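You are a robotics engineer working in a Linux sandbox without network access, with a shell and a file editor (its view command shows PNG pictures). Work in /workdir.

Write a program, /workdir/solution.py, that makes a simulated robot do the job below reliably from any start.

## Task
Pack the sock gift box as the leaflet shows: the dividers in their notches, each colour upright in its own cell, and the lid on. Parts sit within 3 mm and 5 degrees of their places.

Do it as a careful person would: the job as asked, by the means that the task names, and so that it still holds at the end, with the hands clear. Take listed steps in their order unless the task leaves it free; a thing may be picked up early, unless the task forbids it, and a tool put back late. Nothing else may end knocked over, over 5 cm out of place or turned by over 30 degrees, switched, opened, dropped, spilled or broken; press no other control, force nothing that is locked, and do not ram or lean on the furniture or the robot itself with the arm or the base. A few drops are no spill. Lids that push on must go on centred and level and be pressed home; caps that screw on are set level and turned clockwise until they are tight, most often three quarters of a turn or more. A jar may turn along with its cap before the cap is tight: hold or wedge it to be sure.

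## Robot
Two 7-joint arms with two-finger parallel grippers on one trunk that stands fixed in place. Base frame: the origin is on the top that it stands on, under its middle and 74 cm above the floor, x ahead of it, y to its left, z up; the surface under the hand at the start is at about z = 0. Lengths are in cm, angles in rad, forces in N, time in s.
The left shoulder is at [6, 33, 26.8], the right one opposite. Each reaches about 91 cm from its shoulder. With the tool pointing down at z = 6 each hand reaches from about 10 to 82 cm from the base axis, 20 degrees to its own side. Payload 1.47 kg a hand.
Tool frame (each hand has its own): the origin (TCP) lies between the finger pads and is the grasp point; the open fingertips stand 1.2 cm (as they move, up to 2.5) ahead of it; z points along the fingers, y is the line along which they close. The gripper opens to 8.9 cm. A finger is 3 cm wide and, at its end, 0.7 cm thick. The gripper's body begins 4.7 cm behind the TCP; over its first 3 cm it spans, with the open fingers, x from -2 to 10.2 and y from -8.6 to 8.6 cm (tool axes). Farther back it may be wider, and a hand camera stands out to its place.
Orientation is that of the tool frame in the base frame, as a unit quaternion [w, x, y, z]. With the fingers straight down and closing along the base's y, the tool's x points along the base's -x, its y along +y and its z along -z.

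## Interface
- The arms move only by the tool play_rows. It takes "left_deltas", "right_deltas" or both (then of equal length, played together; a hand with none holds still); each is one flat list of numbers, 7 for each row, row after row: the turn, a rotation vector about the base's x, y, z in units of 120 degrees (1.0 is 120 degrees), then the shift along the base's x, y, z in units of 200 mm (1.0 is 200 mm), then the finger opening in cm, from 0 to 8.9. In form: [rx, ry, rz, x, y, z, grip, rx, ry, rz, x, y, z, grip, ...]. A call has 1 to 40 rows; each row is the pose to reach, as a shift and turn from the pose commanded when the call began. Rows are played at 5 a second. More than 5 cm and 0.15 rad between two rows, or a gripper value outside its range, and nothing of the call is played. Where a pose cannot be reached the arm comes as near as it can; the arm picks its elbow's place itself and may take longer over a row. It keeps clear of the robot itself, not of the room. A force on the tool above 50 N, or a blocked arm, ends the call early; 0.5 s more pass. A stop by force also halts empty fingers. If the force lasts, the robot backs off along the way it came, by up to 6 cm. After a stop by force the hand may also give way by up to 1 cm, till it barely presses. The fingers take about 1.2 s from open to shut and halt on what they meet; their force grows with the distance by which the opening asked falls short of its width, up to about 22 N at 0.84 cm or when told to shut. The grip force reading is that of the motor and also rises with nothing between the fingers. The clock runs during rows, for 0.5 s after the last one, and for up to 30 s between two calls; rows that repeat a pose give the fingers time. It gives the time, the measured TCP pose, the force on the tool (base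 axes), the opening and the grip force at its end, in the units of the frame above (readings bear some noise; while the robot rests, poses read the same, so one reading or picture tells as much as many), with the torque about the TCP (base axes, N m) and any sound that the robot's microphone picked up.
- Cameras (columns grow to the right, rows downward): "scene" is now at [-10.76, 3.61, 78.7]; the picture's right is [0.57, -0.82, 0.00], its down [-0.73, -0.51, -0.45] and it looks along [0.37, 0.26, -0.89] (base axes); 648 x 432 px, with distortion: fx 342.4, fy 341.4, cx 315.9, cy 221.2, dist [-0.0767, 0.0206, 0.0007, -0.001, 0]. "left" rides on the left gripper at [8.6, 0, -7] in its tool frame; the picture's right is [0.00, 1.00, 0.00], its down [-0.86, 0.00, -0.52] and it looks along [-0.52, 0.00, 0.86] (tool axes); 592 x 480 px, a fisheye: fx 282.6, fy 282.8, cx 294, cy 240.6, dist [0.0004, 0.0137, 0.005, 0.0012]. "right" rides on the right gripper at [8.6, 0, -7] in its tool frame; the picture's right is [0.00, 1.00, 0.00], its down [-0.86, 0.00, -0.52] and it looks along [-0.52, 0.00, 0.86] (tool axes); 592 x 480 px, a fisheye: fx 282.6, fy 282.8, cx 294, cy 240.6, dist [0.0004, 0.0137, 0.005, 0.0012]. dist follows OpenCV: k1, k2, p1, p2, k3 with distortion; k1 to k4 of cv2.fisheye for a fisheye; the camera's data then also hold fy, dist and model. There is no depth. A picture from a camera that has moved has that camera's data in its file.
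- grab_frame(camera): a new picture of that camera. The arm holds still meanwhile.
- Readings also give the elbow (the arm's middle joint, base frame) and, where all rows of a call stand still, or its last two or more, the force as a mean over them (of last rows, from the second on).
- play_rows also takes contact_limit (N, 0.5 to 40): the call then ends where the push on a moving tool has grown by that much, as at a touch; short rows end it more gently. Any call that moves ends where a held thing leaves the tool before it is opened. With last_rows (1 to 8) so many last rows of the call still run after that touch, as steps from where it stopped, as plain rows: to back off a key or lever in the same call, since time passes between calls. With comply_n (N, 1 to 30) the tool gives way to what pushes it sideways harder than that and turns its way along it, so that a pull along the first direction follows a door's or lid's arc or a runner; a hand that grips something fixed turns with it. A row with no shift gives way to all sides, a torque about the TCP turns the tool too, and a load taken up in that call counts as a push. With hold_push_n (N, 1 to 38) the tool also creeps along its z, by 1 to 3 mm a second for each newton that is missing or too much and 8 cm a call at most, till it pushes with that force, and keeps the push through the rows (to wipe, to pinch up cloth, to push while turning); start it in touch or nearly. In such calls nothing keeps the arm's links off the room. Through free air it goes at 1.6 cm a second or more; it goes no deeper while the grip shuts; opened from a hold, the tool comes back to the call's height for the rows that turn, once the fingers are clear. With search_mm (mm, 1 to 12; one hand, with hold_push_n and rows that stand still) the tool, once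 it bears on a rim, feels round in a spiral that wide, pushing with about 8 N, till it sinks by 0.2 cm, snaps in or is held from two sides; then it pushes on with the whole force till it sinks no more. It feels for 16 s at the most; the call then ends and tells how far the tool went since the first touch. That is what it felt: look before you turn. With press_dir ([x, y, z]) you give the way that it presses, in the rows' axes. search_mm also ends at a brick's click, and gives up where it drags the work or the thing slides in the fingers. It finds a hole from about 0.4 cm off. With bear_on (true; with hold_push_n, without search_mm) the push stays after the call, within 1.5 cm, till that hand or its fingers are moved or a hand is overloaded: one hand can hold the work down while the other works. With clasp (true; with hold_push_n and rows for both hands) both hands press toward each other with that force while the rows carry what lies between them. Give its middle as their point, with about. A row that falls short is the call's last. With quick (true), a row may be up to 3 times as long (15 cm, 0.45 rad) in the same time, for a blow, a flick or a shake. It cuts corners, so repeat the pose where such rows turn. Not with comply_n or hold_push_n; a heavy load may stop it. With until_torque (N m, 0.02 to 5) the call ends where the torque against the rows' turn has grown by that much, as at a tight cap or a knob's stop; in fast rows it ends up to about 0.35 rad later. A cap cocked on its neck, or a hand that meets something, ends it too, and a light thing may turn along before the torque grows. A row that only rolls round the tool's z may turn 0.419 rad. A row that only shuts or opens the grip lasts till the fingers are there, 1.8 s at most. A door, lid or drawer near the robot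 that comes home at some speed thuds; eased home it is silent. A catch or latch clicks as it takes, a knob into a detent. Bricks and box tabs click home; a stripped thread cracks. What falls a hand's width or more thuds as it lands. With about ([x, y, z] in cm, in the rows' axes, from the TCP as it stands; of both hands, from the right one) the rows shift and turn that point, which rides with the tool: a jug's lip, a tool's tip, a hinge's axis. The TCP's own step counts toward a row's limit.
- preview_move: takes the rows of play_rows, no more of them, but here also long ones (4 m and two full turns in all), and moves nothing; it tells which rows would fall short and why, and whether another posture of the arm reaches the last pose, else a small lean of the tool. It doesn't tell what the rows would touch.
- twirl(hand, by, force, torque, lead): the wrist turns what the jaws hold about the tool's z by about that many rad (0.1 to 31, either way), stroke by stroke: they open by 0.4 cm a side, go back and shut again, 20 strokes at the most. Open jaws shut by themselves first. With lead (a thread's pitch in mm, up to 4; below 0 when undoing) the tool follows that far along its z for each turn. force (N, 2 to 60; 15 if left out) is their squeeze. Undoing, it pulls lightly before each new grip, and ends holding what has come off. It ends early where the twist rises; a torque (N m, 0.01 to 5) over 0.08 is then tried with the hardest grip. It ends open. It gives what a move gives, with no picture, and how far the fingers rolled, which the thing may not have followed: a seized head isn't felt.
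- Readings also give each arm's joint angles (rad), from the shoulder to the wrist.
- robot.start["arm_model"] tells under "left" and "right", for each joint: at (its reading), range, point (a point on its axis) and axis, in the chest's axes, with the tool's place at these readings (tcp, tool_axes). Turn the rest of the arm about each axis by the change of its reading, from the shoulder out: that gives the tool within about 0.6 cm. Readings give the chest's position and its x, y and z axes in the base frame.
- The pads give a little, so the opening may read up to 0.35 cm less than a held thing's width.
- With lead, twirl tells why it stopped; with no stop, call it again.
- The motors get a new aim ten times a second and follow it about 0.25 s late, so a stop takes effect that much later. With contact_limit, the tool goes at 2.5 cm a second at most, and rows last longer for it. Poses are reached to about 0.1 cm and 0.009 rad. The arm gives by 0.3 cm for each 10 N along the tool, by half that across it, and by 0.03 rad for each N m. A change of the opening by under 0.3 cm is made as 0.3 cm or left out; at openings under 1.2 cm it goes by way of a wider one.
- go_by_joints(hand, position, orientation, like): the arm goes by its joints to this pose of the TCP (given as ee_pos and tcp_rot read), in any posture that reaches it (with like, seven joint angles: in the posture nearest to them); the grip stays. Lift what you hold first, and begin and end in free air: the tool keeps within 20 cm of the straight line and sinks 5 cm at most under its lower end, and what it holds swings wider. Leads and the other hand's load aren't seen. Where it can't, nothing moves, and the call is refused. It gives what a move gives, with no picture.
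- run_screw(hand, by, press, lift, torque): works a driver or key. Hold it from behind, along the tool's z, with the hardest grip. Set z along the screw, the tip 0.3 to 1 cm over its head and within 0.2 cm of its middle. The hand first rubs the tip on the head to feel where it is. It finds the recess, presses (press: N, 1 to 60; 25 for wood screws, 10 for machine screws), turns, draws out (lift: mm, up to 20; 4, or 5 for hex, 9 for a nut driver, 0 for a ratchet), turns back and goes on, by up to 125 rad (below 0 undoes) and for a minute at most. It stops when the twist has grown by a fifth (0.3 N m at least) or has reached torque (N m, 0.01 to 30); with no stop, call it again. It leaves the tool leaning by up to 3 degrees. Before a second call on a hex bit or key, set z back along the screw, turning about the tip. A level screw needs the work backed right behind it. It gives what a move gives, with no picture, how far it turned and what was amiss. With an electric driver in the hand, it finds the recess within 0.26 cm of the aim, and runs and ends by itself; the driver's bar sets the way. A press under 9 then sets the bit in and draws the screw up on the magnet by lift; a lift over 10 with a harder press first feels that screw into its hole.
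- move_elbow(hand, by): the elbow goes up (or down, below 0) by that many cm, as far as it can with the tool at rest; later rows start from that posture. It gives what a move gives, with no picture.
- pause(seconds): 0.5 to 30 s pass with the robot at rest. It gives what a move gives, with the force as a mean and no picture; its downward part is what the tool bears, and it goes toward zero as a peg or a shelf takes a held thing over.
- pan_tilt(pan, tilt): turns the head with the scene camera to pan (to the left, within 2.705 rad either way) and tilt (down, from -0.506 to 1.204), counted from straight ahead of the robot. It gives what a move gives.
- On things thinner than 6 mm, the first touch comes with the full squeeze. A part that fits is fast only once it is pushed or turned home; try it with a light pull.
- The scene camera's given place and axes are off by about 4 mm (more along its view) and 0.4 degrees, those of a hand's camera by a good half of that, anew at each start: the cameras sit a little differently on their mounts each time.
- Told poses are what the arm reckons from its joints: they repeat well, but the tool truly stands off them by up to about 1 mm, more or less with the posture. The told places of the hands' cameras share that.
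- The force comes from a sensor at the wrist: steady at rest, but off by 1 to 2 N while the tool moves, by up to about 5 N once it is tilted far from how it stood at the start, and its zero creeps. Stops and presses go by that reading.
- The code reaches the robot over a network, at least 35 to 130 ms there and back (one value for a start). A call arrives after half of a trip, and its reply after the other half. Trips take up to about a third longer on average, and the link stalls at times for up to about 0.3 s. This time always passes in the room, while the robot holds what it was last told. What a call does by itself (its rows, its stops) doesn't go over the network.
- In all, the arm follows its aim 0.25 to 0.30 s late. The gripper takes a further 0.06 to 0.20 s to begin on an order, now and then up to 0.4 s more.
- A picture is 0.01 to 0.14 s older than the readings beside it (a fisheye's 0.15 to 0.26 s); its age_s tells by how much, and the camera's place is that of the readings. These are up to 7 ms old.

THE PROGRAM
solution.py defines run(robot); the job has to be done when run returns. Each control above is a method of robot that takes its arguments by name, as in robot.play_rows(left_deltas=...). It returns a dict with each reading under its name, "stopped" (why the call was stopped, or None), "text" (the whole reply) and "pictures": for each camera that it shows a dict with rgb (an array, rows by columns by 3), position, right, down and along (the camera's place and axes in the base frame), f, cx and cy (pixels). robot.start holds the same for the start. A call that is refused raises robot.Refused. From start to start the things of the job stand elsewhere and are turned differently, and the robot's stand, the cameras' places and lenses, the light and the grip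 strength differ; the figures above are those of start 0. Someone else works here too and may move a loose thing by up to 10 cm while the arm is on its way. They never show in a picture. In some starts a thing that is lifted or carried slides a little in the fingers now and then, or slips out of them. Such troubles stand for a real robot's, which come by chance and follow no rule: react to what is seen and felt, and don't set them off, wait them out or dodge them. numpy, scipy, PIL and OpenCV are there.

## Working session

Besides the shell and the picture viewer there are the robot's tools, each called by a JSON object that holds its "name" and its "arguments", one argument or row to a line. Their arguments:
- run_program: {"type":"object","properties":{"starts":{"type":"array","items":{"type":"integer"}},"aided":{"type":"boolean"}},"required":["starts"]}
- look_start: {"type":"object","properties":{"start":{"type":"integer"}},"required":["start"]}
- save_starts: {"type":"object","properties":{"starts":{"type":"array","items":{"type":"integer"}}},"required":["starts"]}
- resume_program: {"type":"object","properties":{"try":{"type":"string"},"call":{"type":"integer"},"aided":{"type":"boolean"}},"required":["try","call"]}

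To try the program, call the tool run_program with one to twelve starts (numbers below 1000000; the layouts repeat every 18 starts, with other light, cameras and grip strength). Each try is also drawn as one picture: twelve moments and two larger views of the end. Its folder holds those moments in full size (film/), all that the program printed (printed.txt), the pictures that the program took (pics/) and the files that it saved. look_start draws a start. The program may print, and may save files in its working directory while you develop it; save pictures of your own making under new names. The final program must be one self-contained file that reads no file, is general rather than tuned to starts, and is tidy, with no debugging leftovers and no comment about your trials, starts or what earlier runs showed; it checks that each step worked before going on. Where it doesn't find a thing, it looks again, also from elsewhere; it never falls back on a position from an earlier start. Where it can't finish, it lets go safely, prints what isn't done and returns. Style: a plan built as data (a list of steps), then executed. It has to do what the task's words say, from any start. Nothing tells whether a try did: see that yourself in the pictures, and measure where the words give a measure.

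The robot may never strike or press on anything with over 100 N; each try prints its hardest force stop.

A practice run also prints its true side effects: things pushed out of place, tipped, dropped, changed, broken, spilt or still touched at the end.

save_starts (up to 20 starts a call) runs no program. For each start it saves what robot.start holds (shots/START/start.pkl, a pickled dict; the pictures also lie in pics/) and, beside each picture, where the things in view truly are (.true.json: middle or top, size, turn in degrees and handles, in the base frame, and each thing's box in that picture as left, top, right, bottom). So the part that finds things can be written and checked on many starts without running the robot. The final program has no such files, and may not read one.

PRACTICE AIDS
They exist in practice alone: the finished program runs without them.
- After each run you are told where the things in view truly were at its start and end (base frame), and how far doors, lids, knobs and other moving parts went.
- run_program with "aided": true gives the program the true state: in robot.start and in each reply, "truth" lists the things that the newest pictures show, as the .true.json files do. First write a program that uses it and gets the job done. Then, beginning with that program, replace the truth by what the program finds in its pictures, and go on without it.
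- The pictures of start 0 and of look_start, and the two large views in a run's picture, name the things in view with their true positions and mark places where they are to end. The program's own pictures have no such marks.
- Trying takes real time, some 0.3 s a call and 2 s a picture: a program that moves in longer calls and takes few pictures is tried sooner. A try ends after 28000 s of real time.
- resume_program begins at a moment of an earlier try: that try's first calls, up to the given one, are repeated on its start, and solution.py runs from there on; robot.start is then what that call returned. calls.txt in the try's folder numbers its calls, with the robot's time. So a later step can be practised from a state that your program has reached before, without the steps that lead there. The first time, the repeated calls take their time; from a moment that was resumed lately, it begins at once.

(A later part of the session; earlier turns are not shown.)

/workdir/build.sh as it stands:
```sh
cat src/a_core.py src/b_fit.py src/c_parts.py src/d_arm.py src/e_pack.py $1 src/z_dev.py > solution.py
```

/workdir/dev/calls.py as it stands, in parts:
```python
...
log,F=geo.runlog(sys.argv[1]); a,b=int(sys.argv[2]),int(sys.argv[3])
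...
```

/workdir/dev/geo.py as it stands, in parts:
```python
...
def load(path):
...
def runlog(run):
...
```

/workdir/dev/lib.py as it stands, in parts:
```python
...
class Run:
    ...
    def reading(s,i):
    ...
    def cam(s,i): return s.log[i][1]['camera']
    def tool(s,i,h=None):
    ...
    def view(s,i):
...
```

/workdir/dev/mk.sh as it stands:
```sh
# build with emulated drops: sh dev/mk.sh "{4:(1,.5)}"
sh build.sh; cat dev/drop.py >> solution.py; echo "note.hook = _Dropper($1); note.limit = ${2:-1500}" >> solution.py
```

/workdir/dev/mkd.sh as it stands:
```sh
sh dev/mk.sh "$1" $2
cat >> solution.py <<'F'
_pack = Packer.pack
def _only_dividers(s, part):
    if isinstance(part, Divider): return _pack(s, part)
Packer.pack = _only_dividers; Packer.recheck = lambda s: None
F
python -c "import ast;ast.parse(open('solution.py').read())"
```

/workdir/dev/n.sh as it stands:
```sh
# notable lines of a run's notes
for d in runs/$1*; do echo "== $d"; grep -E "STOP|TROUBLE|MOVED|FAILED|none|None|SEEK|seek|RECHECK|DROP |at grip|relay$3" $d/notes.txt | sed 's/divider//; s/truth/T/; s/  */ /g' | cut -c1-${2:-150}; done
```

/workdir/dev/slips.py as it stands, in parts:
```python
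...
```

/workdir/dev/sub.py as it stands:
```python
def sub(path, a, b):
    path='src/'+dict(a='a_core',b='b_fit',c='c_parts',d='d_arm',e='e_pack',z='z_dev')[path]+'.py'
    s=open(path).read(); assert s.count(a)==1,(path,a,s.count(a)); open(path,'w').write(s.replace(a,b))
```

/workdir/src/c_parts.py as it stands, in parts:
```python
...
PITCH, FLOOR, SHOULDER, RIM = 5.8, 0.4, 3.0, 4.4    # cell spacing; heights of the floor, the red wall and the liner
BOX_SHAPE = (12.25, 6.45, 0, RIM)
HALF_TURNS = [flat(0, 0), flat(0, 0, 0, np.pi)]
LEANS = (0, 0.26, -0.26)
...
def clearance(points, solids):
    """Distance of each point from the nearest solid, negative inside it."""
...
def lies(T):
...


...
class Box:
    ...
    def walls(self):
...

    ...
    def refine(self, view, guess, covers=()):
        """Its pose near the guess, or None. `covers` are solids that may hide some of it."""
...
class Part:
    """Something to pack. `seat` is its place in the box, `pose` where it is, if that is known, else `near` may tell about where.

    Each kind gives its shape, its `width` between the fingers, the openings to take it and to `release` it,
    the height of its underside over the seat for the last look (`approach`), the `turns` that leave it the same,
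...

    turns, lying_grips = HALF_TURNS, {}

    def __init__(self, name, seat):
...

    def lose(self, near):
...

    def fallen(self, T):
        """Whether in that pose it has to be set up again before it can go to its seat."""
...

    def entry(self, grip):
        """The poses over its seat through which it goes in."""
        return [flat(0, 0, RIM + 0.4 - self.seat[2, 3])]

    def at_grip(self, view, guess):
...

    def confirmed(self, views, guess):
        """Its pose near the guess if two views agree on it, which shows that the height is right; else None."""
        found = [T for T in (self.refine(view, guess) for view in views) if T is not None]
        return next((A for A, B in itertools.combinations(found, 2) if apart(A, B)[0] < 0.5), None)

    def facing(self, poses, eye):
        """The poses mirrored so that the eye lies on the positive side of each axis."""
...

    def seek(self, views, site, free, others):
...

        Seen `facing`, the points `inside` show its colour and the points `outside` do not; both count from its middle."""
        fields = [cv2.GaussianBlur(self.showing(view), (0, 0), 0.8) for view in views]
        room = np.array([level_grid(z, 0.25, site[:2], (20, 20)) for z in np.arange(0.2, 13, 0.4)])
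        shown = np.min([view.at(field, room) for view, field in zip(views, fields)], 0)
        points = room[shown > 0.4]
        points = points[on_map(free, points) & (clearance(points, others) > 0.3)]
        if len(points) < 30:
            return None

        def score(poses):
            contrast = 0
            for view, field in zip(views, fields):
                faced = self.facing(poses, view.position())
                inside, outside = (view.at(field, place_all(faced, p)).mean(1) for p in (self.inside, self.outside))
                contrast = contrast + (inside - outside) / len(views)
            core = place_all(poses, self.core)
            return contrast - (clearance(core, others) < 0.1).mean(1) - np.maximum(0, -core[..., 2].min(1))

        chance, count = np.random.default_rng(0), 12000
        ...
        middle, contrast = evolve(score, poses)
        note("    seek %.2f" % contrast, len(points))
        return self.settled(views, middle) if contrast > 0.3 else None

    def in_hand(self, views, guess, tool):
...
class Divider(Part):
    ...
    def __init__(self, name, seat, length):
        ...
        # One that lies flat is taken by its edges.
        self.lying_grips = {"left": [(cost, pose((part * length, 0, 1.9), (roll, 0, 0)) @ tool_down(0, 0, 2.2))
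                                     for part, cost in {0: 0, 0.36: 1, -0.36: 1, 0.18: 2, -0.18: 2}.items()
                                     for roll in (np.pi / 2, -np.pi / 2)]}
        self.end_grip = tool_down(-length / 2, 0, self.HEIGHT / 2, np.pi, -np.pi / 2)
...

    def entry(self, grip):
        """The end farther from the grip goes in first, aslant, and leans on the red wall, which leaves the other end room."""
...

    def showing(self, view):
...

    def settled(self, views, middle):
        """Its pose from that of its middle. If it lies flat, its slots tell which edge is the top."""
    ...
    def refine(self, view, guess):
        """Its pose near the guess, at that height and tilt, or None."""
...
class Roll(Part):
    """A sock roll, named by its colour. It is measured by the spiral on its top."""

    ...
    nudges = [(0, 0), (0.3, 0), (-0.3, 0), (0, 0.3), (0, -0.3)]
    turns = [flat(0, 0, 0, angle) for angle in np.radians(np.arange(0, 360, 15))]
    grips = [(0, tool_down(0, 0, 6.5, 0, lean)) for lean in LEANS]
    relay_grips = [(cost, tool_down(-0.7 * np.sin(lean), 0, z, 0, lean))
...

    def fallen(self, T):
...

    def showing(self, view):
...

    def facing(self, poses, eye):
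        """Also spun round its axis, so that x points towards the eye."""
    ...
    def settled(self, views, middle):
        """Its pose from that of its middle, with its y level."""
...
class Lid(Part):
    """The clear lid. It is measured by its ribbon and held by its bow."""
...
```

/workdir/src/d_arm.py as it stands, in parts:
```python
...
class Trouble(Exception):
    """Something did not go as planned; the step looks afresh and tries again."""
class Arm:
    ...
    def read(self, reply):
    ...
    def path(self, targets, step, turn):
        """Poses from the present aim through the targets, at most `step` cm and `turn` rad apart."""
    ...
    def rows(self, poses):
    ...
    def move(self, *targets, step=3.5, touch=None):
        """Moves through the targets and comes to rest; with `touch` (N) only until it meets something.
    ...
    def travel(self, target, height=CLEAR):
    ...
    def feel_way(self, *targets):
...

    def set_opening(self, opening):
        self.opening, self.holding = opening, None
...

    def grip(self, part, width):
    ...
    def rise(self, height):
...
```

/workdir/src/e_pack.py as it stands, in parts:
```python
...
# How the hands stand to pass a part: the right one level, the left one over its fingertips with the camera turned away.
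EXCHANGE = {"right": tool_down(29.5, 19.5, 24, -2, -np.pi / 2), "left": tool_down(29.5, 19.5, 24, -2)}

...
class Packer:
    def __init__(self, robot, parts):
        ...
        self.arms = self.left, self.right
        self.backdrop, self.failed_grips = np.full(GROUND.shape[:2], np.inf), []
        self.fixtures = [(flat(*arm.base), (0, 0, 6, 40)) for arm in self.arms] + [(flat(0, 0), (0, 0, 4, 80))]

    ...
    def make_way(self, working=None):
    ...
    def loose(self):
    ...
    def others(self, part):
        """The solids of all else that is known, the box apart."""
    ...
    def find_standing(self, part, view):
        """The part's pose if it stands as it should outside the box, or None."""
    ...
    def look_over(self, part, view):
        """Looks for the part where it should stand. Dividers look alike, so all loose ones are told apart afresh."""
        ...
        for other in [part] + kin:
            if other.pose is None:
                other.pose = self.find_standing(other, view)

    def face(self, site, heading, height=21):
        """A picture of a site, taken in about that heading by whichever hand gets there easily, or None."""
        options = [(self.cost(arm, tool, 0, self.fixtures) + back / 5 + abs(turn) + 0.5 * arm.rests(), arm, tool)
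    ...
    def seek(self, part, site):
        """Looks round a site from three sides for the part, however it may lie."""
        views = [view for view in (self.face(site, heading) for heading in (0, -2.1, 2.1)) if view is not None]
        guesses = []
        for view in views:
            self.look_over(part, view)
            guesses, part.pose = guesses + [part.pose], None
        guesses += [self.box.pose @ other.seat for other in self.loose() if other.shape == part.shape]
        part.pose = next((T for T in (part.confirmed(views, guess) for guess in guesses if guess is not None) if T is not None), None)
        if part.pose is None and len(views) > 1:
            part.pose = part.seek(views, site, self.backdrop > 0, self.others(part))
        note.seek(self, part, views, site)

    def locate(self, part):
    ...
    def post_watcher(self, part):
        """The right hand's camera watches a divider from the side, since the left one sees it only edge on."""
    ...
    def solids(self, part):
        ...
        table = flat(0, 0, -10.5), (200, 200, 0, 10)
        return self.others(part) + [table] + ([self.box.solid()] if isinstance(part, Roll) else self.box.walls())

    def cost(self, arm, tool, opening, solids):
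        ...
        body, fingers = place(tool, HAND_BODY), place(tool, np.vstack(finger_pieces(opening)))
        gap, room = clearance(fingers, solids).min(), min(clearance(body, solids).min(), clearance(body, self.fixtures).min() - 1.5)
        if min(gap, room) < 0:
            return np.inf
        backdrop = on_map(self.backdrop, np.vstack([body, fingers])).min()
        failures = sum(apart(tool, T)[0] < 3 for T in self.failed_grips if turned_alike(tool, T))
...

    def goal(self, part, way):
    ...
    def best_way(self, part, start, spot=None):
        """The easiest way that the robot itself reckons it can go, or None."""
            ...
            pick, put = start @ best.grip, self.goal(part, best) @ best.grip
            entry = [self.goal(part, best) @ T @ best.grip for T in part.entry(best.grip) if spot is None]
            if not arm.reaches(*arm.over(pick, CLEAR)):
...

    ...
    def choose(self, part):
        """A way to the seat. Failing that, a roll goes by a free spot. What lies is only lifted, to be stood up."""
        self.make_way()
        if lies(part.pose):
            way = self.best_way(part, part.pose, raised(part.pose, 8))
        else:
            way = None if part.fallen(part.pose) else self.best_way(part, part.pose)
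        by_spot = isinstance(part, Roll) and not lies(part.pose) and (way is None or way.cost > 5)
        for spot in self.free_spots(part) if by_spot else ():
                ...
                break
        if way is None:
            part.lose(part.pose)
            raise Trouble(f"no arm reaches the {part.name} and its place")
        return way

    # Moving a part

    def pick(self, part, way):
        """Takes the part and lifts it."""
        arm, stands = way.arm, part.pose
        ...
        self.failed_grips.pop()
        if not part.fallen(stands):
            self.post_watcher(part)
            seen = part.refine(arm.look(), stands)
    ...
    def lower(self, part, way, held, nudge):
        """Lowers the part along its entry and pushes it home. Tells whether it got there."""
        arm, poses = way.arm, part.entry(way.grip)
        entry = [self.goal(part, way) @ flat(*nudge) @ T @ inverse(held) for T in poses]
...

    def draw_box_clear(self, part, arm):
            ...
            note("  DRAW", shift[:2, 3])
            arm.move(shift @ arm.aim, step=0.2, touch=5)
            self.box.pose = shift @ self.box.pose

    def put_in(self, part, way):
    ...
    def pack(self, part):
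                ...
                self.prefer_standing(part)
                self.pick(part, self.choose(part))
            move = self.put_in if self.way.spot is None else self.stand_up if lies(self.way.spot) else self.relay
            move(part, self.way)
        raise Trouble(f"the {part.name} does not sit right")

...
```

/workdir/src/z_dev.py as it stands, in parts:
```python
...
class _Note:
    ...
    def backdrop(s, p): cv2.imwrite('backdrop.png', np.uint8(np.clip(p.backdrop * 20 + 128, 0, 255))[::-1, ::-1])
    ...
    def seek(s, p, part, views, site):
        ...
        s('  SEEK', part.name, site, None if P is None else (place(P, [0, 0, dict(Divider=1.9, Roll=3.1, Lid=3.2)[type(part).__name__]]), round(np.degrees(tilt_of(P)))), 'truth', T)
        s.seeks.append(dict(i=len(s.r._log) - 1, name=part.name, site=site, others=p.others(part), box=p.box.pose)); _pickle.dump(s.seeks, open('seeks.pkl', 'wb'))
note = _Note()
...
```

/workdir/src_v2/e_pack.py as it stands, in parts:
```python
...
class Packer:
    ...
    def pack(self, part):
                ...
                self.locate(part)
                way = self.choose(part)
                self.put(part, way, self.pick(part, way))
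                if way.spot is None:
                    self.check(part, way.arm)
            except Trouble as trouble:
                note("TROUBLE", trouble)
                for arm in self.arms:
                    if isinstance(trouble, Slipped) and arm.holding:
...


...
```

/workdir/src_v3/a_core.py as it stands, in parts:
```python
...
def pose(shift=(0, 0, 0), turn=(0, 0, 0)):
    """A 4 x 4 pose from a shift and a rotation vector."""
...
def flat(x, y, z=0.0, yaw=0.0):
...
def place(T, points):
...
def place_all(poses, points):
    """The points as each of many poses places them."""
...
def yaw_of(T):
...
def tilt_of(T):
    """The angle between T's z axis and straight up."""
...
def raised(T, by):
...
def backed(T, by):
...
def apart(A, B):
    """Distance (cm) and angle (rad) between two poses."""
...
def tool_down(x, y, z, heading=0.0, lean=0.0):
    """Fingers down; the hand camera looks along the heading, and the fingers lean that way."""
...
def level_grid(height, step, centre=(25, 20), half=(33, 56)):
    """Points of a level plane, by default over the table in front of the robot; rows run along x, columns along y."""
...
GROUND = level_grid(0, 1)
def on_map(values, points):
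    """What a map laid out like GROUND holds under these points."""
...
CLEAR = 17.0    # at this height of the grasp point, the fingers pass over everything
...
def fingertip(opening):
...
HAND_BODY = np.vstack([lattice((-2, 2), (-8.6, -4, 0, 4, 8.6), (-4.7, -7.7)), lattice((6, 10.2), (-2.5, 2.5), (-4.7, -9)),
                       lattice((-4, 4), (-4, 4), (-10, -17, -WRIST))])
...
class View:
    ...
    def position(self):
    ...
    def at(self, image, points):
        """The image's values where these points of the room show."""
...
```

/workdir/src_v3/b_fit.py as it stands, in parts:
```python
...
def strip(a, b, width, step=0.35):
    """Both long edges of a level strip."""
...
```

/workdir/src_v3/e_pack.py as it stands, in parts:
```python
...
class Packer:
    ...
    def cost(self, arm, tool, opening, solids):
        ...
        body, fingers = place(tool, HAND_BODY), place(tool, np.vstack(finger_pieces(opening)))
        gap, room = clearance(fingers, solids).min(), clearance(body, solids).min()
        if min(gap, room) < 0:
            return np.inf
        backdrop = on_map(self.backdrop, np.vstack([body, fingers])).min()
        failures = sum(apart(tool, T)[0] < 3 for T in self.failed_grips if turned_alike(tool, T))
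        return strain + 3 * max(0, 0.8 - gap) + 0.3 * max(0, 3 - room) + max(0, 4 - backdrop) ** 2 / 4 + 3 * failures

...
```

View /workdir/out/z.png

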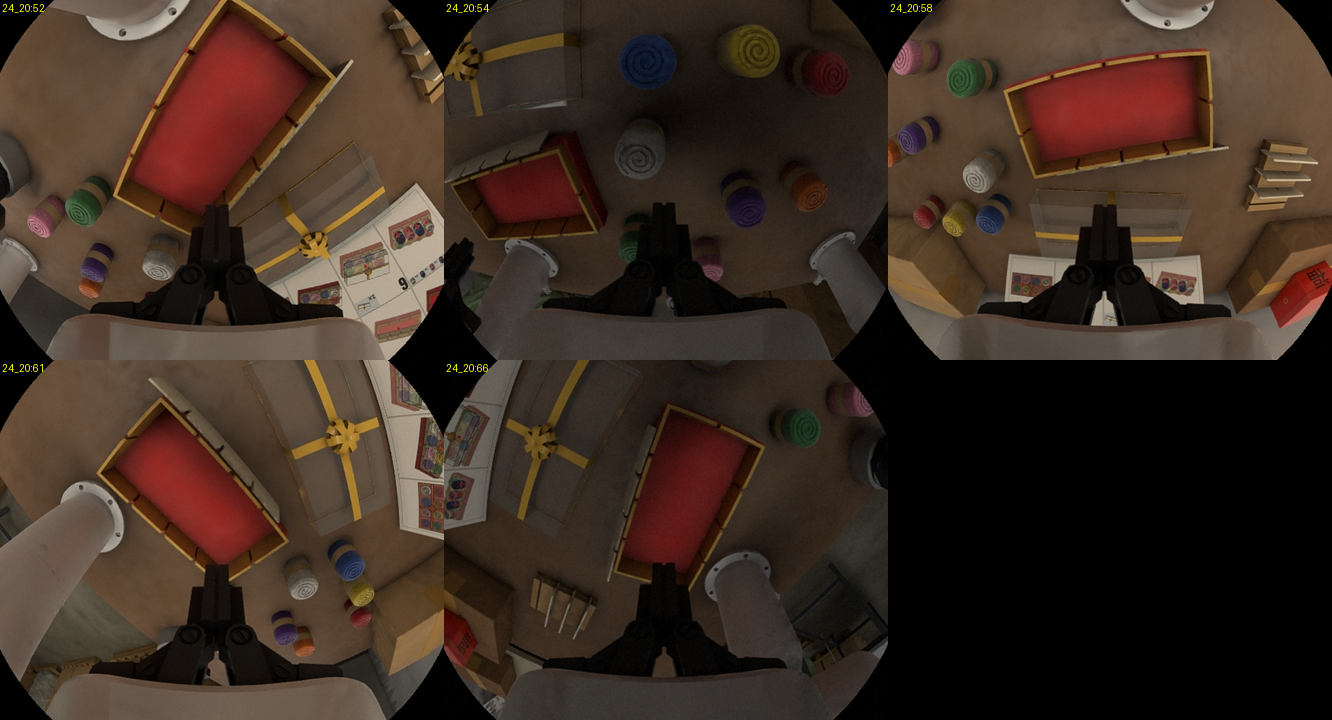

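```bash
cd /workdir && awk '$1>=175 && $1<=215' runs/024_start45/notes.txt | cut -c1-130;  python dev/calls.py 24_45 176 191 | cut -c1-130; cat > dev/bodygap.py <<'E'
exec(open('dev/lib.py').read())
import glob,pickle
fx=[(flat(6,33),(0,0,6,40))]
ok=[];bad=[];draws=[]
for d in sorted(glob.glob('runs/0*')):
    if int(d[5:8])<12: continue
    try: log=pickle.load(open(d+'/log.pkl','rb'))
    except Exception as e: continue
    for l in open(d+'/notes.txt'):
        if 'DRAW' in l: draws.append(bool(log[int(l.split()[0])+1][2]['stopped']))
    for i,(n,kw,r) in enumerate(log):
        if n!='play_rows' or not isinstance(r,dict) or 'left_deltas' not in kw: continue
        T=pose(r['left_ee_pos'],Rotation.from_quat(r['left_tcp_rot'],scalar_first=True).as_rotvec())
        c=clearance(place(T,HAND_BODY),fx); rec=(round(c.min(),2),d[5:],i,HAND_BODY[c.argmin()].tolist())
        ks=[r[k] for k in r if 'out of reach' in k]
        if ks and 'body' in ks[0]: bad.append(rec)
        elif not ks: ok.append(rec)
print(*bad[:4],sep='\n'); print('ok'); seen=set()
for o in sorted(ok):
    if o[1] not in seen and len(seen)<12: seen.add(o[1]); print(o)
print('draws stopped',sum(draws),len(draws))
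E
python dev/bodygap.py
```

```text
175     spiral 0.22 white [-0.02 -0.03 -0.09]
175 TROUBLE the orange is not where it was
190     spiral 0.41 orange [ 0.34  0.26 -0.4 ]
190     spiral 0.78 orange [ 0.42  0.46 -0.2 ]
190     spiral 0.41 orange [ 0.35  0.27 -0.38]
190     spiral 0.78 orange [ 0.42  0.46 -0.2 ]
190     spiral 0.0 white [0. 0. 0.]
190     spiral 0.22 red [ 0.96 -0.21 -0.69]
190     spiral 0.0 white [0. 0. 0.]
190     spiral 0.2 white [-0.14 -0.08  0.01]
190     spiral 0.17 white [0. 0. 0.]
190     spiral 0.21 white [-0.06 -0.03 -0.31]
190     spiral 0.0 white [0. 0. 0.]
190     spiral 0.15 white [-0.03 -0.03  0.19]
190     spiral 0.0 white [0. 0. 0.]
190     spiral 0.16 yellow [ 0.02  0.43 -0.24]
190     spiral 0.0 white [0. 0. 0.]
190     spiral 0.19 white [-0.13 -0.07  0.06]
190     spiral 0.23 white [ 0.03  0.   -0.21]
190     spiral 0.21 white [-0.1  -0.06 -0.03]
190     seek 0.48 1226
190   SEEK orange [ 19.   -14.25   0.  ] (([ 17.79, -21.27,   2.59]), 34) truth [([19.1, -21.1, 3.1], -25.0, 0)]
195 orange right cost 1.2 
197 orange right cost 1.4 relay
211 MOVED (scene) orange [13.  2.] [15.75  3.25]
215 orange right cost 1.2 
176 paus right 0 t 359.4 [18.79, -13.64, 12.44] F [0.0, -0.7, -0.5] M [0.1, 0.0, 0.01] w 7.16  
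177 play left 3 t 360.5 [11.15, 62.55, 21.98] F [-0.1, -0.4, 0.1] M [0.05, -0.02, 0.01] w 2.01  
178 play right 3 t 361.7 [18.79, -13.64, 12.44] F [0.0, -0.5, -0.6] M [0.08, 0.0, 0.01] w 7.16  
179 play right 7 t 363.7 [18.85, -13.67, 19.03] F [0.6, -0.4, -0.7] M [0.05, 0.09, -0.02] w 7.16  
180 play right 16 t 367.5 [36.92, -41.29, 27.99] F [0.6, -0.3, -0.7] M [0.07, 0.1, -0.01] w 7.16  
181 preview_move left hand would fall short: row 6, 7, 8 (row 6: joint 1 at its end (1 is at the shoulder); short by 7.7 cm and 0.
182 preview_move left hand would fall short: row 6, 7, 8 (row 6: joint 1 at its end (1 is at the shoulder); short by 3.9 cm and 0.
183 preview_move left hand would fall short: row 6, 7, 8 (row 6: joint 1 at its end (1 is at the shoulder); short by 11.5 cm and 0
184 preview_move left hand would fall short: row 6, 7 (row 6: joint 1 at its end (1 is at the shoulder); short by 15.1 cm and 0.41
185 preview_move every row is in reach
186 play right 16 t 372.5 [22.57, -8.23, 20.98] F [0.2, -0.1, -0.4] M [0.03, 0.02, -0.01] w 0.0  
187 pic right
188 preview_move every row is in reach
189 play right 18 t 376.8 [24.96, -17.85, 20.95] F [0.1, -0.5, -0.7] M [0.09, 0.01, -0.01] w 0.0  
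190 pic right
191 play right 14 t 382.1 [36.93, -41.3, 28.05] F [-0.1, -0.3, -0.3] M [0.07, -0.01, -0.01] w 0.0  
(np.float64(1.36), '023_start20', 142, [10.2, 2.5, -9.0])
(np.float64(1.36), '023_start20', 143, [10.2, 2.5, -9.0])
(np.float64(1.22), '023_start20', 155, [10.2, 2.5, -9.0])
(np.float64(1.38), '023_start20', 164, [10.2, 2.5, -9.0])
ok
(np.float64(-0.22), '021_start25', 101, [2.0, 8.6, -7.7])
(np.float64(-0.07), '018_start7', 163, [-2.0, -8.6, -7.7])
(np.float64(0.26), '018_start12', 270, [10.2, 2.5, -4.7])
(np.float64(0.45), '012_start0', 219, [2.0, -8.6, -4.7])
(np.float64(0.7), '018_start11', 700, [4.0, 4.0, -25.0])
(np.float64(0.86), '017_start7', 176, [2.0, 8.6, -4.7])
(np.float64(0.9), '020_start18', 447, [10.2, 2.5, -4.7])
(np.float64(0.93), '016_start0', 252, [10.2, 2.5, -4.7])
(np.float64(0.96), '019_start13', 336, [10.2, -2.5, -4.7])
(np.float64(1.18), '023_start20', 154, [10.2, 2.5, -9.0])
(np.float64(1.22), '022_start33', 161, [10.2, -2.5, -9.0])
(np.float64(1.23), '014_start4', 136, [2.0, 8.6, -4.7])
draws stopped 1 28
```

```bash
cd /workdir && ls dev; cat dev/tseek.py 2>/dev/null | head -40; ls runs/*/seeks.pkl | wc -l; python dev/slips.py | tail -20
```

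```text
bd.py
bodygap.py
calls.py
drop.py
exp1.py
exp2.py
exp3.py
geo.py
kin.py
lib.py
lib0.py
m.py
mk.sh
mkd.sh
mm.py
mont.py
moves.py
n.sh
nom.py
q.py
reach.py
slips.py
sub.py
t1.py
t2.py
t_find.py
tcal.py
tfind.py
tr.py
47
runs/010_start2 59 left from [30.89, 53.63, 5.7] w 0.28 to [30.87, 53.59, 11.36] aim [0.  0.  7.8] dt 1.8 stopped in row 7 (left hand): the held t
runs/012_start1 152 left from [29.76, 37.19, 4.61] w 0.26 to [29.72, 37.14, 9.56] aim [0.  0.  7.8] dt 1.6 stopped in row 6 (left hand): the held t
runs/014_start5 1231 right from [27.9, 2.14, 13.52] w 4.71 to [27.85, 2.13, 10.91] aim [ 0.   0.  -2.6] dt 2.1 stopped in row 7 (right hand): the held 
runs/014_start5 2302 right from [27.9, 2.05, 6.74] w 4.76 to [27.85, 2.06, 13.68] aim [0.  0.  7.8] dt 2.1 stopped in row 9 (right hand): the held 
runs/020_start18 99 left from [18.35, 55.94, 5.43] w 0.29 to [18.35, 55.93, 11.77] aim [0.  0.  7.8] dt 2.0 stopped in row 8 (left hand): the held t
runs/020_start18 269 left from [13.02, 12.11, 6.59] w 4.73 to [12.99, 12.13, 14.44] aim [ 0.  -0.   7.8] dt 2.5 stopped in row 11 (left hand): the held 
runs/021_start27 103 left from [28.25, 55.0, 5.37] w 0.29 to [28.26, 54.98, 13.22] aim [0.  0.  7.8] dt 2.3 stopped in row 10 (left hand): the held 
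runs/024_start20 42 left from [37.63, 54.51, 13.17] w 0.29 to [25.76, 25.89, 12.08] aim [-14.3 -29.8  -3.8] dt 3.1 stopped in row 13 (left hand): the held 
runs/024_start48 408 right from [37.54, 6.76, 14.27] w 4.8 to [31.4, 14.7, 14.33] aim [-16.7  16.6  -0.4] dt 1.5 stopped in row 5 (right hand): the held 
```

```bash
cd /workdir && python - <<'E'
exec(open('dev/sub.py').read())
sub('e','''        gap, room = clearance(fingers, solids).min(), min(clearance(body, solids).min(), clearance(body, self.fixtures).min() - 1.5)
        if min(gap, room) < 0:
            return np.inf
''','''        gap, room = clearance(fingers, solids).min(), clearance(body, solids).min()
        if min(gap, room) < 0:
            return np.inf
        room = min(room, clearance(body, self.fixtures).min() - 1.5)
''')
sub('e','''            entry = [self.goal(part, best) @ T @ best.grip for T in part.entry(best.grip) if spot is None]''',
'''            entry = [self.goal(part, best) @ T @ best.grip for T in part.entry(best.grip)] if spot is None else []''')
sub('e','arm, poses = way.arm, part.entry(way.grip)','arm, poses = way.arm, part.entry(way.grip, way.troubles)')
sub('c','''    def entry(self, grip):
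        """The poses over its seat through which it goes in."""''','''    def entry(self, grip, troubles=0):
        """The poses over its seat through which it goes in."""''')
sub('c','''    def entry(self, grip):
        """The end farther from the grip goes in first, aslant, and leans on the red wall, which leaves the other end room."""
        side = -1 if grip[0, 3] > 0 else 1
''','''    def entry(self, grip, troubles=0):
        """One end goes in first, aslant, and leans on the red wall, which leaves the other end room.
        That is the end farther from the grip, unless this has failed twice."""
        side = (-1 if grip[0, 3] > 0 else 1) * (-1) ** (troubles // 2)
''')
sub('e','''            arm.move(shift @ arm.aim, step=0.2, touch=5)
            self.box.pose = shift @ self.box.pose
''','''            before = arm.aim
            arm.move(shift @ before, step=0.2, touch=10)
            self.box.pose = flat(*(arm.aim - before)[:2, 3]) @ self.box.pose
''')
E
sh build.sh; cat > dev/tseek.py <<'E'
# replay recorded 3D seeks
exec(open('dev/lib.py').read())
import glob,pickle
def mk(name):
    return Divider(name,np.eye(4),23.5 if 'long' in name else 11.9) if 'divider' in name else Lid(name,np.eye(4)) if name=='lid' else Roll(name,np.eye(4))
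def cases(pat):
    for f in sorted(glob.glob(f'runs/{pat}/seeks.pkl')):
        d=os.path.dirname(f); lines=open(d+'/notes.txt').read().split('\n'); R=None; seen=set(); prev=0
        for s in pickle.load(open(f,'rb')):
            lo,prev=prev,s['i']
            if not any(l.startswith(f"{s['i']}     seek") for l in lines): continue
            R=R or Run(d[6:8]+'_'+d.split('start')[1])
            idx=[i for i in sorted(R.F) if lo<i<=s['i'] and R.cam(i)!='scene' and abs(R.tool(i)[2,3]-21)<.3 and R.reading(i)[R.cam(i)+'_grip_width']<.1 and i>s['i']-25][-3:]
            T=[t for i in idx for t in R.log[i][2].get('truth',[]) if s['name'] in t['name'] and (t['tilt']>5 or 'divider' not in t['name'])]
            t=T[-1] if T else None
            key=(s['name'],tuple(np.round(t['centre'])) if t else None,tuple(np.round(np.array(s['site'][:2])/8)))
            if key in seen or len(idx)<2: continue
            seen.add(key); yield d[5:],R,s,idx,t
if __name__=='__main__':
    for d,R,s,idx,t in cases(sys.argv[1]):
        part=mk(s['name']); note.r=type('L',(),dict(_log=[0]))(); note.lines=[]
        bd=(cv2.imread(R.dir+'/backdrop.png',0)[::-1,::-1].astype(float)-128)/20
        t0=time.time(); P=part.seek([R.view(i) for i in idx],s['site'],bd>0,s['others'])
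        c=None if P is None else place(P,[0,0,dict(Divider=1.9,Roll=3.1,Lid=3.2)[type(part).__name__]])
        print(d,s['i'],s['name'][:6],len(idx),' '.join(l[2:].strip() for l in note.lines),'| T',t and (t['centre'],t['tilt']),'|',None if P is None else (np.round(c-(t['centre'] if t else 0),1).tolist(),round(np.degrees(tilt_of(P)))),flush=True)
E
python dev/tseek.py '02*' 2>&1 | cut -c1-170
```

```text
020_start20 264 green 3 seek 0.57 1275 | T ([23.4, 10.5, 2.4], 90) | ([-0.1, 0.1, 0.0], 90)
020_start20 308 green 3 seek 0.72 2304 | T ([23.4, 10.5, 2.4], 90) | ([0.1, 0.3, 0.0], 90)
020_start20 351 green 3 seek 0.63 2254 | T ([23.4, 10.5, 2.4], 90) | ([0.2, 0.2, 0.0], 90)
020_start21 538 white 3 seek 0.79 4261 | T ([32.5, -1.3, 2.4], 90) | ([-0.0, -0.2, 0.0], 90)
020_start21 564 white 3 seek 0.82 6481 | T ([32.5, -1.3, 2.4], 90) | ([0.0, -0.1, 0.0], 90)
020_start21 624 white 3 seek 0.78 12759 | T ([32.5, -1.3, 2.4], 90) | ([-0.1, 0.1, 0.0], 90)
020_start22 189 orange 3 seek 0.58 2651 | T ([28.3, 10.7, 3.5], 0) | ([-0.3, -0.4, -0.7], 19)
020_start22 218 orange 3 seek 0.53 1794 | T ([28.3, 10.4, 3.5], 0) | ([-0.2, 0.4, -0.2], 25)
020_start23 422 white 3 seek 0.82 6599 | T ([34.9, 23.9, 5.2], 50) | ([-0.1, 0.0, -0.1], 46)
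020_start23 540 white 3 seek 0.84 9321 | T ([34.9, 23.9, 5.2], 50) | ([-0.1, 0.0, -0.1], 46)
021_start24 200 short  3 seek 0.69 1122 support 0.69 | T ([19.1, 49.2, 2.5], 90) | ([0.1, 0.0, 0.0], 90)
021_start24 248 short  3 seek 0.77 7518 support 0.63 | T ([33.3, 24.0, 0.2], 90) | ([0.0, 0.1, -0.0], 90)
021_start24 263 short  3 seek 0.88 8999 support 0.64 | T ([33.3, 24.0, 0.2], 90) | ([0.1, 0.1, -0.1], 90)
021_start27 125 short  2 seek 0.78 16517 support 0.66 | T ([25.6, 53.2, 2.9], 74) | ([-0.1, 0.2, -0.1], 90)
021_start27 145 short  2 seek 0.77 16097 support 0.66 | T ([25.6, 53.2, 2.9], 74) | ([-0.1, 0.2, -0.0], 90)
021_start28 125 short  2 seek 0.96 18477 support 0.67 | T ([29.9, 48.9, 2.9], 73) | ([0.1, 0.1, -0.2], 75)
021_start28 144 short  2 seek 0.96 19514 support 0.67 | T ([29.9, 48.9, 2.9], 73) | ([0.1, 0.1, -0.2], 90)
021_start29 159 short  3 seek 0.76 4359 support 0.68 | T ([23.4, 43.1, 1.7], 97) | ([0.0, -0.0, -0.0], 90)
021_start29 206 short  3 seek 0.68 4889 support 0.59 | T ([31.7, 23.9, 1.2], 57) | ([0.1, -0.0, -0.1], 53)
021_start29 221 short  3 seek 0.74 5707 support 0.63 | T ([31.7, 23.9, 1.2], 57) | ([0.1, -0.0, -0.0], 54)
022_start24 185 short  2 seek 0.97 11686 support 0.67 | T ([16.1, 51.6, 2.5], 90) | ([0.0, 0.0, -0.0], 90)
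022_start27 65 long d 2 seek 0.94 28908 support 0.69 | T ([37.4, 47.1, 0.2], 90) | ([-0.1, 0.2, 0.3], 90)
022_start27 91 long d 2 seek 0.93 35570 support 0.69 | T ([37.4, 47.1, 0.2], 90) | ([-0.1, 0.1, 0.4], 90)
022_start29 94 short  2 seek 0.94 14209 support 0.67 | T ([21.2, 52.1, 2.9], 73) | ([0.1, 0.0, -0.1], 75)
022_start29 138 short  2 seek 0.94 14737 support 0.67 | T ([21.3, 52.0, 2.5], 90) | ([0.0, 0.0, 0.0], 90)
022_start29 216 short  2 seek 0.91 14627 support 0.67 | T ([20.0, 52.4, 2.5], 90) | ([0.1, -0.0, -0.0], 90)
022_start29 248 short  2 seek 0.92 10349 support 0.67 | T ([19.8, 53.3, 2.5], 90) | ([0.1, -0.0, 0.0], 90)
022_start29 280 short  2 seek 0.92 12895 support 0.67 | T ([18.4, 53.4, 2.5], 90) | ([0.0, 0.0, 0.0], 90)
022_start32 92 short  2 seek 0.95 13912 support 0.67 | T ([25.2, 56.2, 2.5], 90) | ([-0.1, 0.0, 0.0], 90)
022_start32 171 short  2 seek 0.98 11838 support 0.67 | T ([25.2, 56.2, 2.5], 90) | ([-0.1, 0.0, -0.0], 90)
023_start20 218 short  2 seek 0.87 7368 support 0.54 | T ([23.5, 56.8, 0.2], 90) | ([0.0, -0.0, -0.1], 90)
023_start21 478 lid 3 seek 0.79 912 | T ([29.9, 14.5, 6.0], 30) | ([-0.0, -0.1, -0.1], 30)
023_start22 195 orange 3 seek 0.49 799 | T ([27.6, 10.6, 5.4], 49) | ([0.5, -0.1, -0.7], 48)
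023_start22 362 blue 3 seek 0.68 2811 | T ([21.3, 22.9, 5.6], 37) | ([0.0, -0.1, -0.5], 35)
023_start23 365 white 3 seek 0.53 5919 | T ([34.5, 12.8, 3.1], 180) | ([15.5, 24.6, 0.3], 40)
023_start23 407 white 3 seek 0.71 9968 | T ([34.5, 12.8, 3.1], 180) | ([-0.5, 0.7, 0.4], 27)
023_start23 438 white 3 seek 0.72 10732 | T ([34.6, 13.1, 3.1], 180) | ([-0.4, 0.3, 3.7], 10)
023_start23 469 white 3 seek 0.70 9851 | T ([35.3, 11.9, 3.1], 180) | ([-0.6, 0.6, 0.4], 25)
024_start20 66 long d 3 seek 0.24 200 | T ([29.2, 30.8, 1.9], 16) | None
024_start20 89 long d 3 seek 0.34 153 support 0.14 | T ([29.2, 30.8, 1.9], 16) | None
024_start20 105 long d 2 seek 0.47 4499 support 0.41 | T ([29.2, 30.8, 1.9], 16) | ([23.4, -5.8, 3.2], 127)
024_start20 233 long d 3 seek 0.29 376 | T ([29.2, 30.8, 1.9], 16) | None
024_start20 243 long d 2 seek 0.22 1732 | T ([29.2, 30.8, 1.9], 16) | None
024_start43 74 short  3 seek 0.44 200 support 0.39 | T None | None
024_start45 190 orange 2 seek 0.48 1226 | T ([19.1, -21.1, 3.1], 0) | ([-1.3, -0.2, -0.5], 34)
```

```bash
cd /workdir && cp -r src src_v4 && python - <<'E'
import sys; sys.path.insert(0,'dev')
import geo
log,F=geo.runlog('24_20')
print([t for l in log[:45] if isinstance(l[2],dict) for t in l[2].get('truth',[]) if 'block' in t['name']][0])
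exec(open('dev/sub.py').read())
# --- seek
sub('c','''        Seen `facing`, the points `inside` show its colour and the points `outside` do not; both count from its middle."""
        fields = [cv2.GaussianBlur(self.showing(view), (0, 0), 0.8) for view in views]
        room = np.array([level_grid(z, 0.25, site[:2], (20, 20)) for z in np.arange(0.2, 13, 0.4)])
        shown = np.min([view.at(field, room) for view, field in zip(views, fields)], 0)
''','''        Seen `facing`, the points `inside` show its colour and the points `outside` do not; both count from its middle.
        It may be hidden in a `few` of the views."""
        fields, few = [cv2.GaussianBlur(self.showing(view), (0, 0), 0.8) for view in views], max(0, len(views) - 3) * 2 // 3
        room = np.array([level_grid(z, 0.25, site[:2], (20, 20)) for z in np.arange(0.2, 13, 0.4)])
        shown = np.sort([view.at(field, room) for view, field in zip(views, fields)], 0)[few]
''')
sub('c','''        def score(poses):
            contrast = 0
            for view, field in zip(views, fields):
                faced = self.facing(poses, view.position())
                inside, outside = (view.at(field, place_all(faced, p)).mean(1) for p in (self.inside, self.outside))
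                contrast = contrast + (inside - outside) / len(views)
            core = place_all(poses, self.core)
            return contrast - (clearance(core, others) < 0.1).mean(1) - np.maximum(0, -core[..., 2].min(1))
''','''        def contrasts(poses):
            for view, field in zip(views, fields):
                faced = self.facing(poses, view.position())
                yield np.subtract(*(view.at(field, place_all(faced, p)).mean(1) for p in (self.inside, self.outside)))

        def score(poses):
            contrast, core = np.sort(list(contrasts(poses)), 0)[few:].mean(0), place_all(poses, self.core)
            return contrast - (clearance(core, others) < 0.1).mean(1) - np.maximum(0, -core[..., 2].min(1))
''')
sub('c','''        note("    seek %.2f" % contrast, len(points))
        return self.settled(views, middle) if contrast > 0.3 else None
''','''        note("    seek %.2f" % contrast, len(points), np.ravel(list(contrasts(middle[None]))))
        clearest = [views[k] for k in np.argsort(np.ravel(list(contrasts(middle[None]))))[few:]]
        return self.settled(clearest, middle) if contrast > self.contrast else None
''')
sub('c','''    turns, lying_grips = HALF_TURNS, {}
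''','''    turns, lying_grips, relay_grips, contrast = HALF_TURNS, {}, (), 0.5
''')
sub('c','''    turns = [flat(0, 0, 0, angle) for angle in np.radians(np.arange(0, 360, 15))]
''','''    turns, contrast = [flat(0, 0, 0, angle) for angle in np.radians(np.arange(0, 360, 15))], 0.4
''')
sub('c','''        self.lying_grips = {"left": [(cost, pose((part * length, 0, 1.9), (roll, 0, 0)) @ tool_down(0, 0, 2.2))
                                     for part, cost in {0: 0, 0.36: 1, -0.36: 1, 0.18: 2, -0.18: 2}.items()
                                     for roll in (np.pi / 2, -np.pi / 2)]}''',
'''        self.lying_grips = {"left": [(cost, pose((offset * length, 0, 1.9), (roll, 0, 0)) @ tool_down(0, 0, 2.2))
                                     for offset, cost in {0: 0, -0.36: 1, -0.18: 2}.items() for roll in (np.pi / 2, -np.pi / 2)]}
        self.relay_grips = [(0, tool_down(1.2 - length / 2, 0, 4.2))]''')
sub('e','''        """Looks round a site from three sides for the part, however it may lie."""
        views = [view for view in (self.face(site, heading) for heading in (0, -2.1, 2.1)) if view is not None]
        guesses = []
        for view in views:
            self.look_over(part, view)
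            guesses, part.pose = guesses + [part.pose], None
        guesses += [self.box.pose @ other.seat for other in self.loose() if other.shape == part.shape]
        part.pose = next((T for T in (part.confirmed(views, guess) for guess in guesses if guess is not None) if T is not None), None)
        if part.pose is None and len(views) > 1:
            part.pose = part.seek(views, site, self.backdrop > 0, self.others(part))
        note.seek(self, part, views, site)
''','''        """Looks round a site for the part, however it may lie. Unless it is seen standing, a second round follows,
        about where it seems to be."""
        views, guesses = [], []
        seats = [self.box.pose @ other.seat for other in self.loose() if other.shape == part.shape]
        for headings in (0, -2.1, 2.1), (1, 3.1, -1):
            for view in filter(None, [self.face(site, heading) for heading in headings]):
                part.pose = None
                self.look_over(part, view)
                views, guesses = views + [view], guesses + [part.pose] * (part.pose is not None)
            part.pose = part.confirmed(views, guesses + seats)
            if part.pose is not None:
                break
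            part.pose = part.seek(views, site, self.backdrop > 2, self.others(part)) if len(views) > 1 else None
            note.seek(self, part, views, site)
            site = site if part.pose is None else part.pose[:3, 3]
        else: return
        note.seek(self, part, views, site)
''')
sub('c','''    def confirmed(self, views, guess):
        """Its pose near the guess if two views agree on it, which shows that the height is right; else None."""
        found = [T for T in (self.refine(view, guess) for view in views) if T is not None]
        return next((A for A, B in itertools.combinations(found, 2) if apart(A, B)[0] < 0.5), None)
''','''    def confirmed(self, views, guesses):
        """Its pose near one of the guesses if two views agree on it, which shows that the height is right; else None."""
        for guess in guesses:
            found = [T for T in (self.refine(view, guess) for view in views) if T is not None]
            for A, B in itertools.combinations(found, 2):
                if apart(A, B)[0] < 0.5:
                    return A
        return None
''')
# --- rack, drag, end grips
sub('e','self.backdrop, self.failed_grips = np.full(GROUND.shape[:2], np.inf), []','self.backdrop, self.rack, self.failed_grips = np.full(GROUND.shape[:2], np.inf), [], []')
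sub('e','''            if other.pose is None:
                other.pose = self.find_standing(other, view)
''','''            if other.pose is None:
                other.pose = self.find_standing(other, view)
                if isinstance(other, Divider) and other.pose is not None and clearance(other.pose[None, :3, 3], self.rack)[0] > 0:
                    self.rack.append((raised(other.pose, -other.pose[2, 3]), SLOT_SHAPE))
''')
sub('c','''BOX_SHAPE = (12.25, 6.45, 0, RIM)
''','''BOX_SHAPE, SLOT_SHAPE = (12.25, 6.45, 0, RIM), (4.5, 1.7, 0, 1.7)    # a slot is the rack's piece round one divider
''')
sub('e','return self.others(part) + [table] + (','return self.others(part) + self.rack + [table] + (')
sub('e','''        """A way to the seat. Failing that, a roll goes by a free spot. What lies is only lifted, to be stood up."""
        self.make_way()
        if lies(part.pose):
            way = self.best_way(part, part.pose, raised(part.pose, 8))
        else:
            way = None if part.fallen(part.pose) else self.best_way(part, part.pose)
''','''        """A way to the seat. Failing that, a roll goes by a free spot, and what has fallen over is only lifted, to be stood up."""
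        self.make_way()
        way = None if part.fallen(part.pose) else self.best_way(part, part.pose)
        if way is None and part.passed_on(part.pose):
            way = self.best_way(part, part.pose, raised(part.pose, 8))
''')
sub('e','''        if way is None:
            part.lose(part.pose)
            raise Trouble(f"no arm reaches the {part.name} and its place")
        return way
''','''        if way is None and not part.passed_on(part.pose):
            part.lose(part.pose)
            raise Trouble(f"no arm reaches the {part.name} and its place")
        return way
''')
sub('c','''    def entry(self, grip, troubles=0):
        """The poses over''','''    def passed_on(self, T):
        """Whether from that pose it may have to go from hand to hand."""
        return lies(T)

    def entry(self, grip, troubles=0):
        """The poses over''')
sub('c','''    def entry(self, grip, troubles=0):
        """One end''','''    def passed_on(self, T):
        return tilt_of(T) > 0.1

    def entry(self, grip, troubles=0):
        """One end''')
sub('e','''        if not part.fallen(stands):
            self.post_watcher(part)''','''        if not part.fallen(stands) and not part.passed_on(stands):
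            self.post_watcher(part)''')
sub('e','''                self.pick(part, self.choose(part))
            move = self.put_in if self.way.spot is None else self.stand_up if lies(self.way.spot) else self.relay
''','''                way = self.choose(part)
                if way is None:
                    self.drag_clear(part)
                    continue
                self.pick(part, way)
            move = self.put_in if self.way.spot is None else self.stand_up if part.passed_on(self.way.spot) else self.relay
''')
sub('e','''    def pick(self, part, way):
''','''    def drag_clear(self, part):
        """Slides a fallen part with the shut fingertips away from what leaves the fingers no room round it."""
        middle, solids = backed(part.pose, -part.shape[3] / 2), self.others(part) + self.rack + self.box.walls()
        part.lose(middle)
        shifts = level_grid(0, 1, (0, 0), (12, 12)).reshape(-1, 3)
        swept = place(middle, part.core) + np.linspace(0, 1, 13)[:, None, None, None] * shifts[:, None]
        backdrop = on_map(self.backdrop, swept.reshape(-1, 3)).reshape(swept.shape[:-1])
        room = np.minimum(np.minimum(clearance(swept, solids), backdrop) - part.shape[2], 2.5)
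        merit = room[-1].mean(1) - 0.03 * np.linalg.norm(shifts, axis=1) - 9 * (room.min((0, 2)) < min(room[0].min() - 0.1, 0.5))
        shift = pose(shifts[merit.argmax()])
        tips = [tool_down(*middle[:3, 3] + (part.shape[2] + fingertip(0) + 0.3) * Z, yaw_of(middle) + turn) for turn in (0, np.pi)]
        options = [(max(self.cost(arm, raised(T, 2), 0, solids) for T in (tool, shift @ tool)), arm, tool) for arm in self.arms for tool in tips]
        cost, arm, tool = min(options, key=lambda option: option[0])
        note("  DRAG", shift[:2, 3], arm.name, cost)
        if cost == np.inf or not shift[:3, 3].any():
            raise Trouble(f"no arm gets at the {part.name}")
        arm.opening = 0
        arm.travel(raised(tool, CLEAR - tool[2, 3]))
        arm.feel_way(raised(tool, 4))
        arm.move(raised(tool, -1), step=0.25, touch=2)
        arm.wipe(shift @ arm.aim, 3)
        part.lose(arm.aim)
        arm.rise(CLEAR)

    def pick(self, part, way):
''')
sub('d','''    def set_opening(self, opening):''','''    def wipe(self, target, push):
        """Moves to the target while it pushes down with that force (N)."""
        self.read(self.robot.play_rows(**self.rows(self.path([target, target], 0.5, 0.12)), hold_push_n=push))
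        self.aim = self.tool

    def set_opening(self, opening):''')
sub('e','''EXCHANGE = {"right": tool_down(29.5, 19.5, 24, -2, -np.pi / 2), "left": tool_down(29.5, 19.5, 24, -2)}''','''EXCHANGE = {"right": tool_down(29.5, 19.5, 23.5, -2, -np.pi / 2), "left": tool_down(29.5, 19.5, 23.5, -2)}''')
sub('z',"s.seeks.append(dict(i=len(s.r._log) - 1, name=part.name,","s.seeks.append(dict(n=len(views), i=len(s.r._log) - 1, name=part.name,")
E
grep -n "seek" dev/n.sh; sh dev/mkd.sh "[(range(0,4),2,.25)]" 1000
```

```text
{'name': 'slotted block', 'centre': [32.6, 56.5, 1.2], 'size': [10.0, 13.4, 2.3], 'yaw': -90.0, 'tilt': 0, 'foot_top_z': [0.0, 2.3]}
2:for d in runs/$1*; do echo "== $d"; grep -E "STOP|TROUBLE|MOVED|FAILED|none|None|SEEK|seek|RECHECK|DROP |at grip|relay$3" $d/notes.txt | sed 's/divider//; s/truth/T/; s/  */ /g' | cut -c1-${2:-150}; done
```

```bash
cd /workdir && python - <<'E'
exec(open('dev/sub.py').read())
sub('c','(4.5, 1.7, 0, 1.7)','(5, 1.7, 0, 1.7)')
sub('e','''            if part.pose is not None:
                break
            part.pose = part.seek''','''            if part.pose is not None:
                note.seek(self, part, views, site)
                return
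            part.pose = part.seek''')
sub('e','''        else: return
        note.seek(self, part, views, site)
''','')
E
sed -i 's/DROP |at grip/DROP |DRAG|at grip/' dev/n.sh; sh dev/mkd.sh "[(range(0,4),2,.25)]" 1000
cat > dev/end.py <<'E'
# judge the end state of runs from the last truth in the log
import sys,glob,pickle,numpy as np
for d in sorted(glob.glob('runs/'+sys.argv[1]+'*')):
    log=pickle.load(open(d+'/log.pkl','rb')); lean=[(i,k) for i,l in enumerate(log) if isinstance(l[2],dict) for k in l[2] if 'leant' in k or 'knock' in k]
    if lean: print(d,lean[:3])
E
```

```text
(no output)
```

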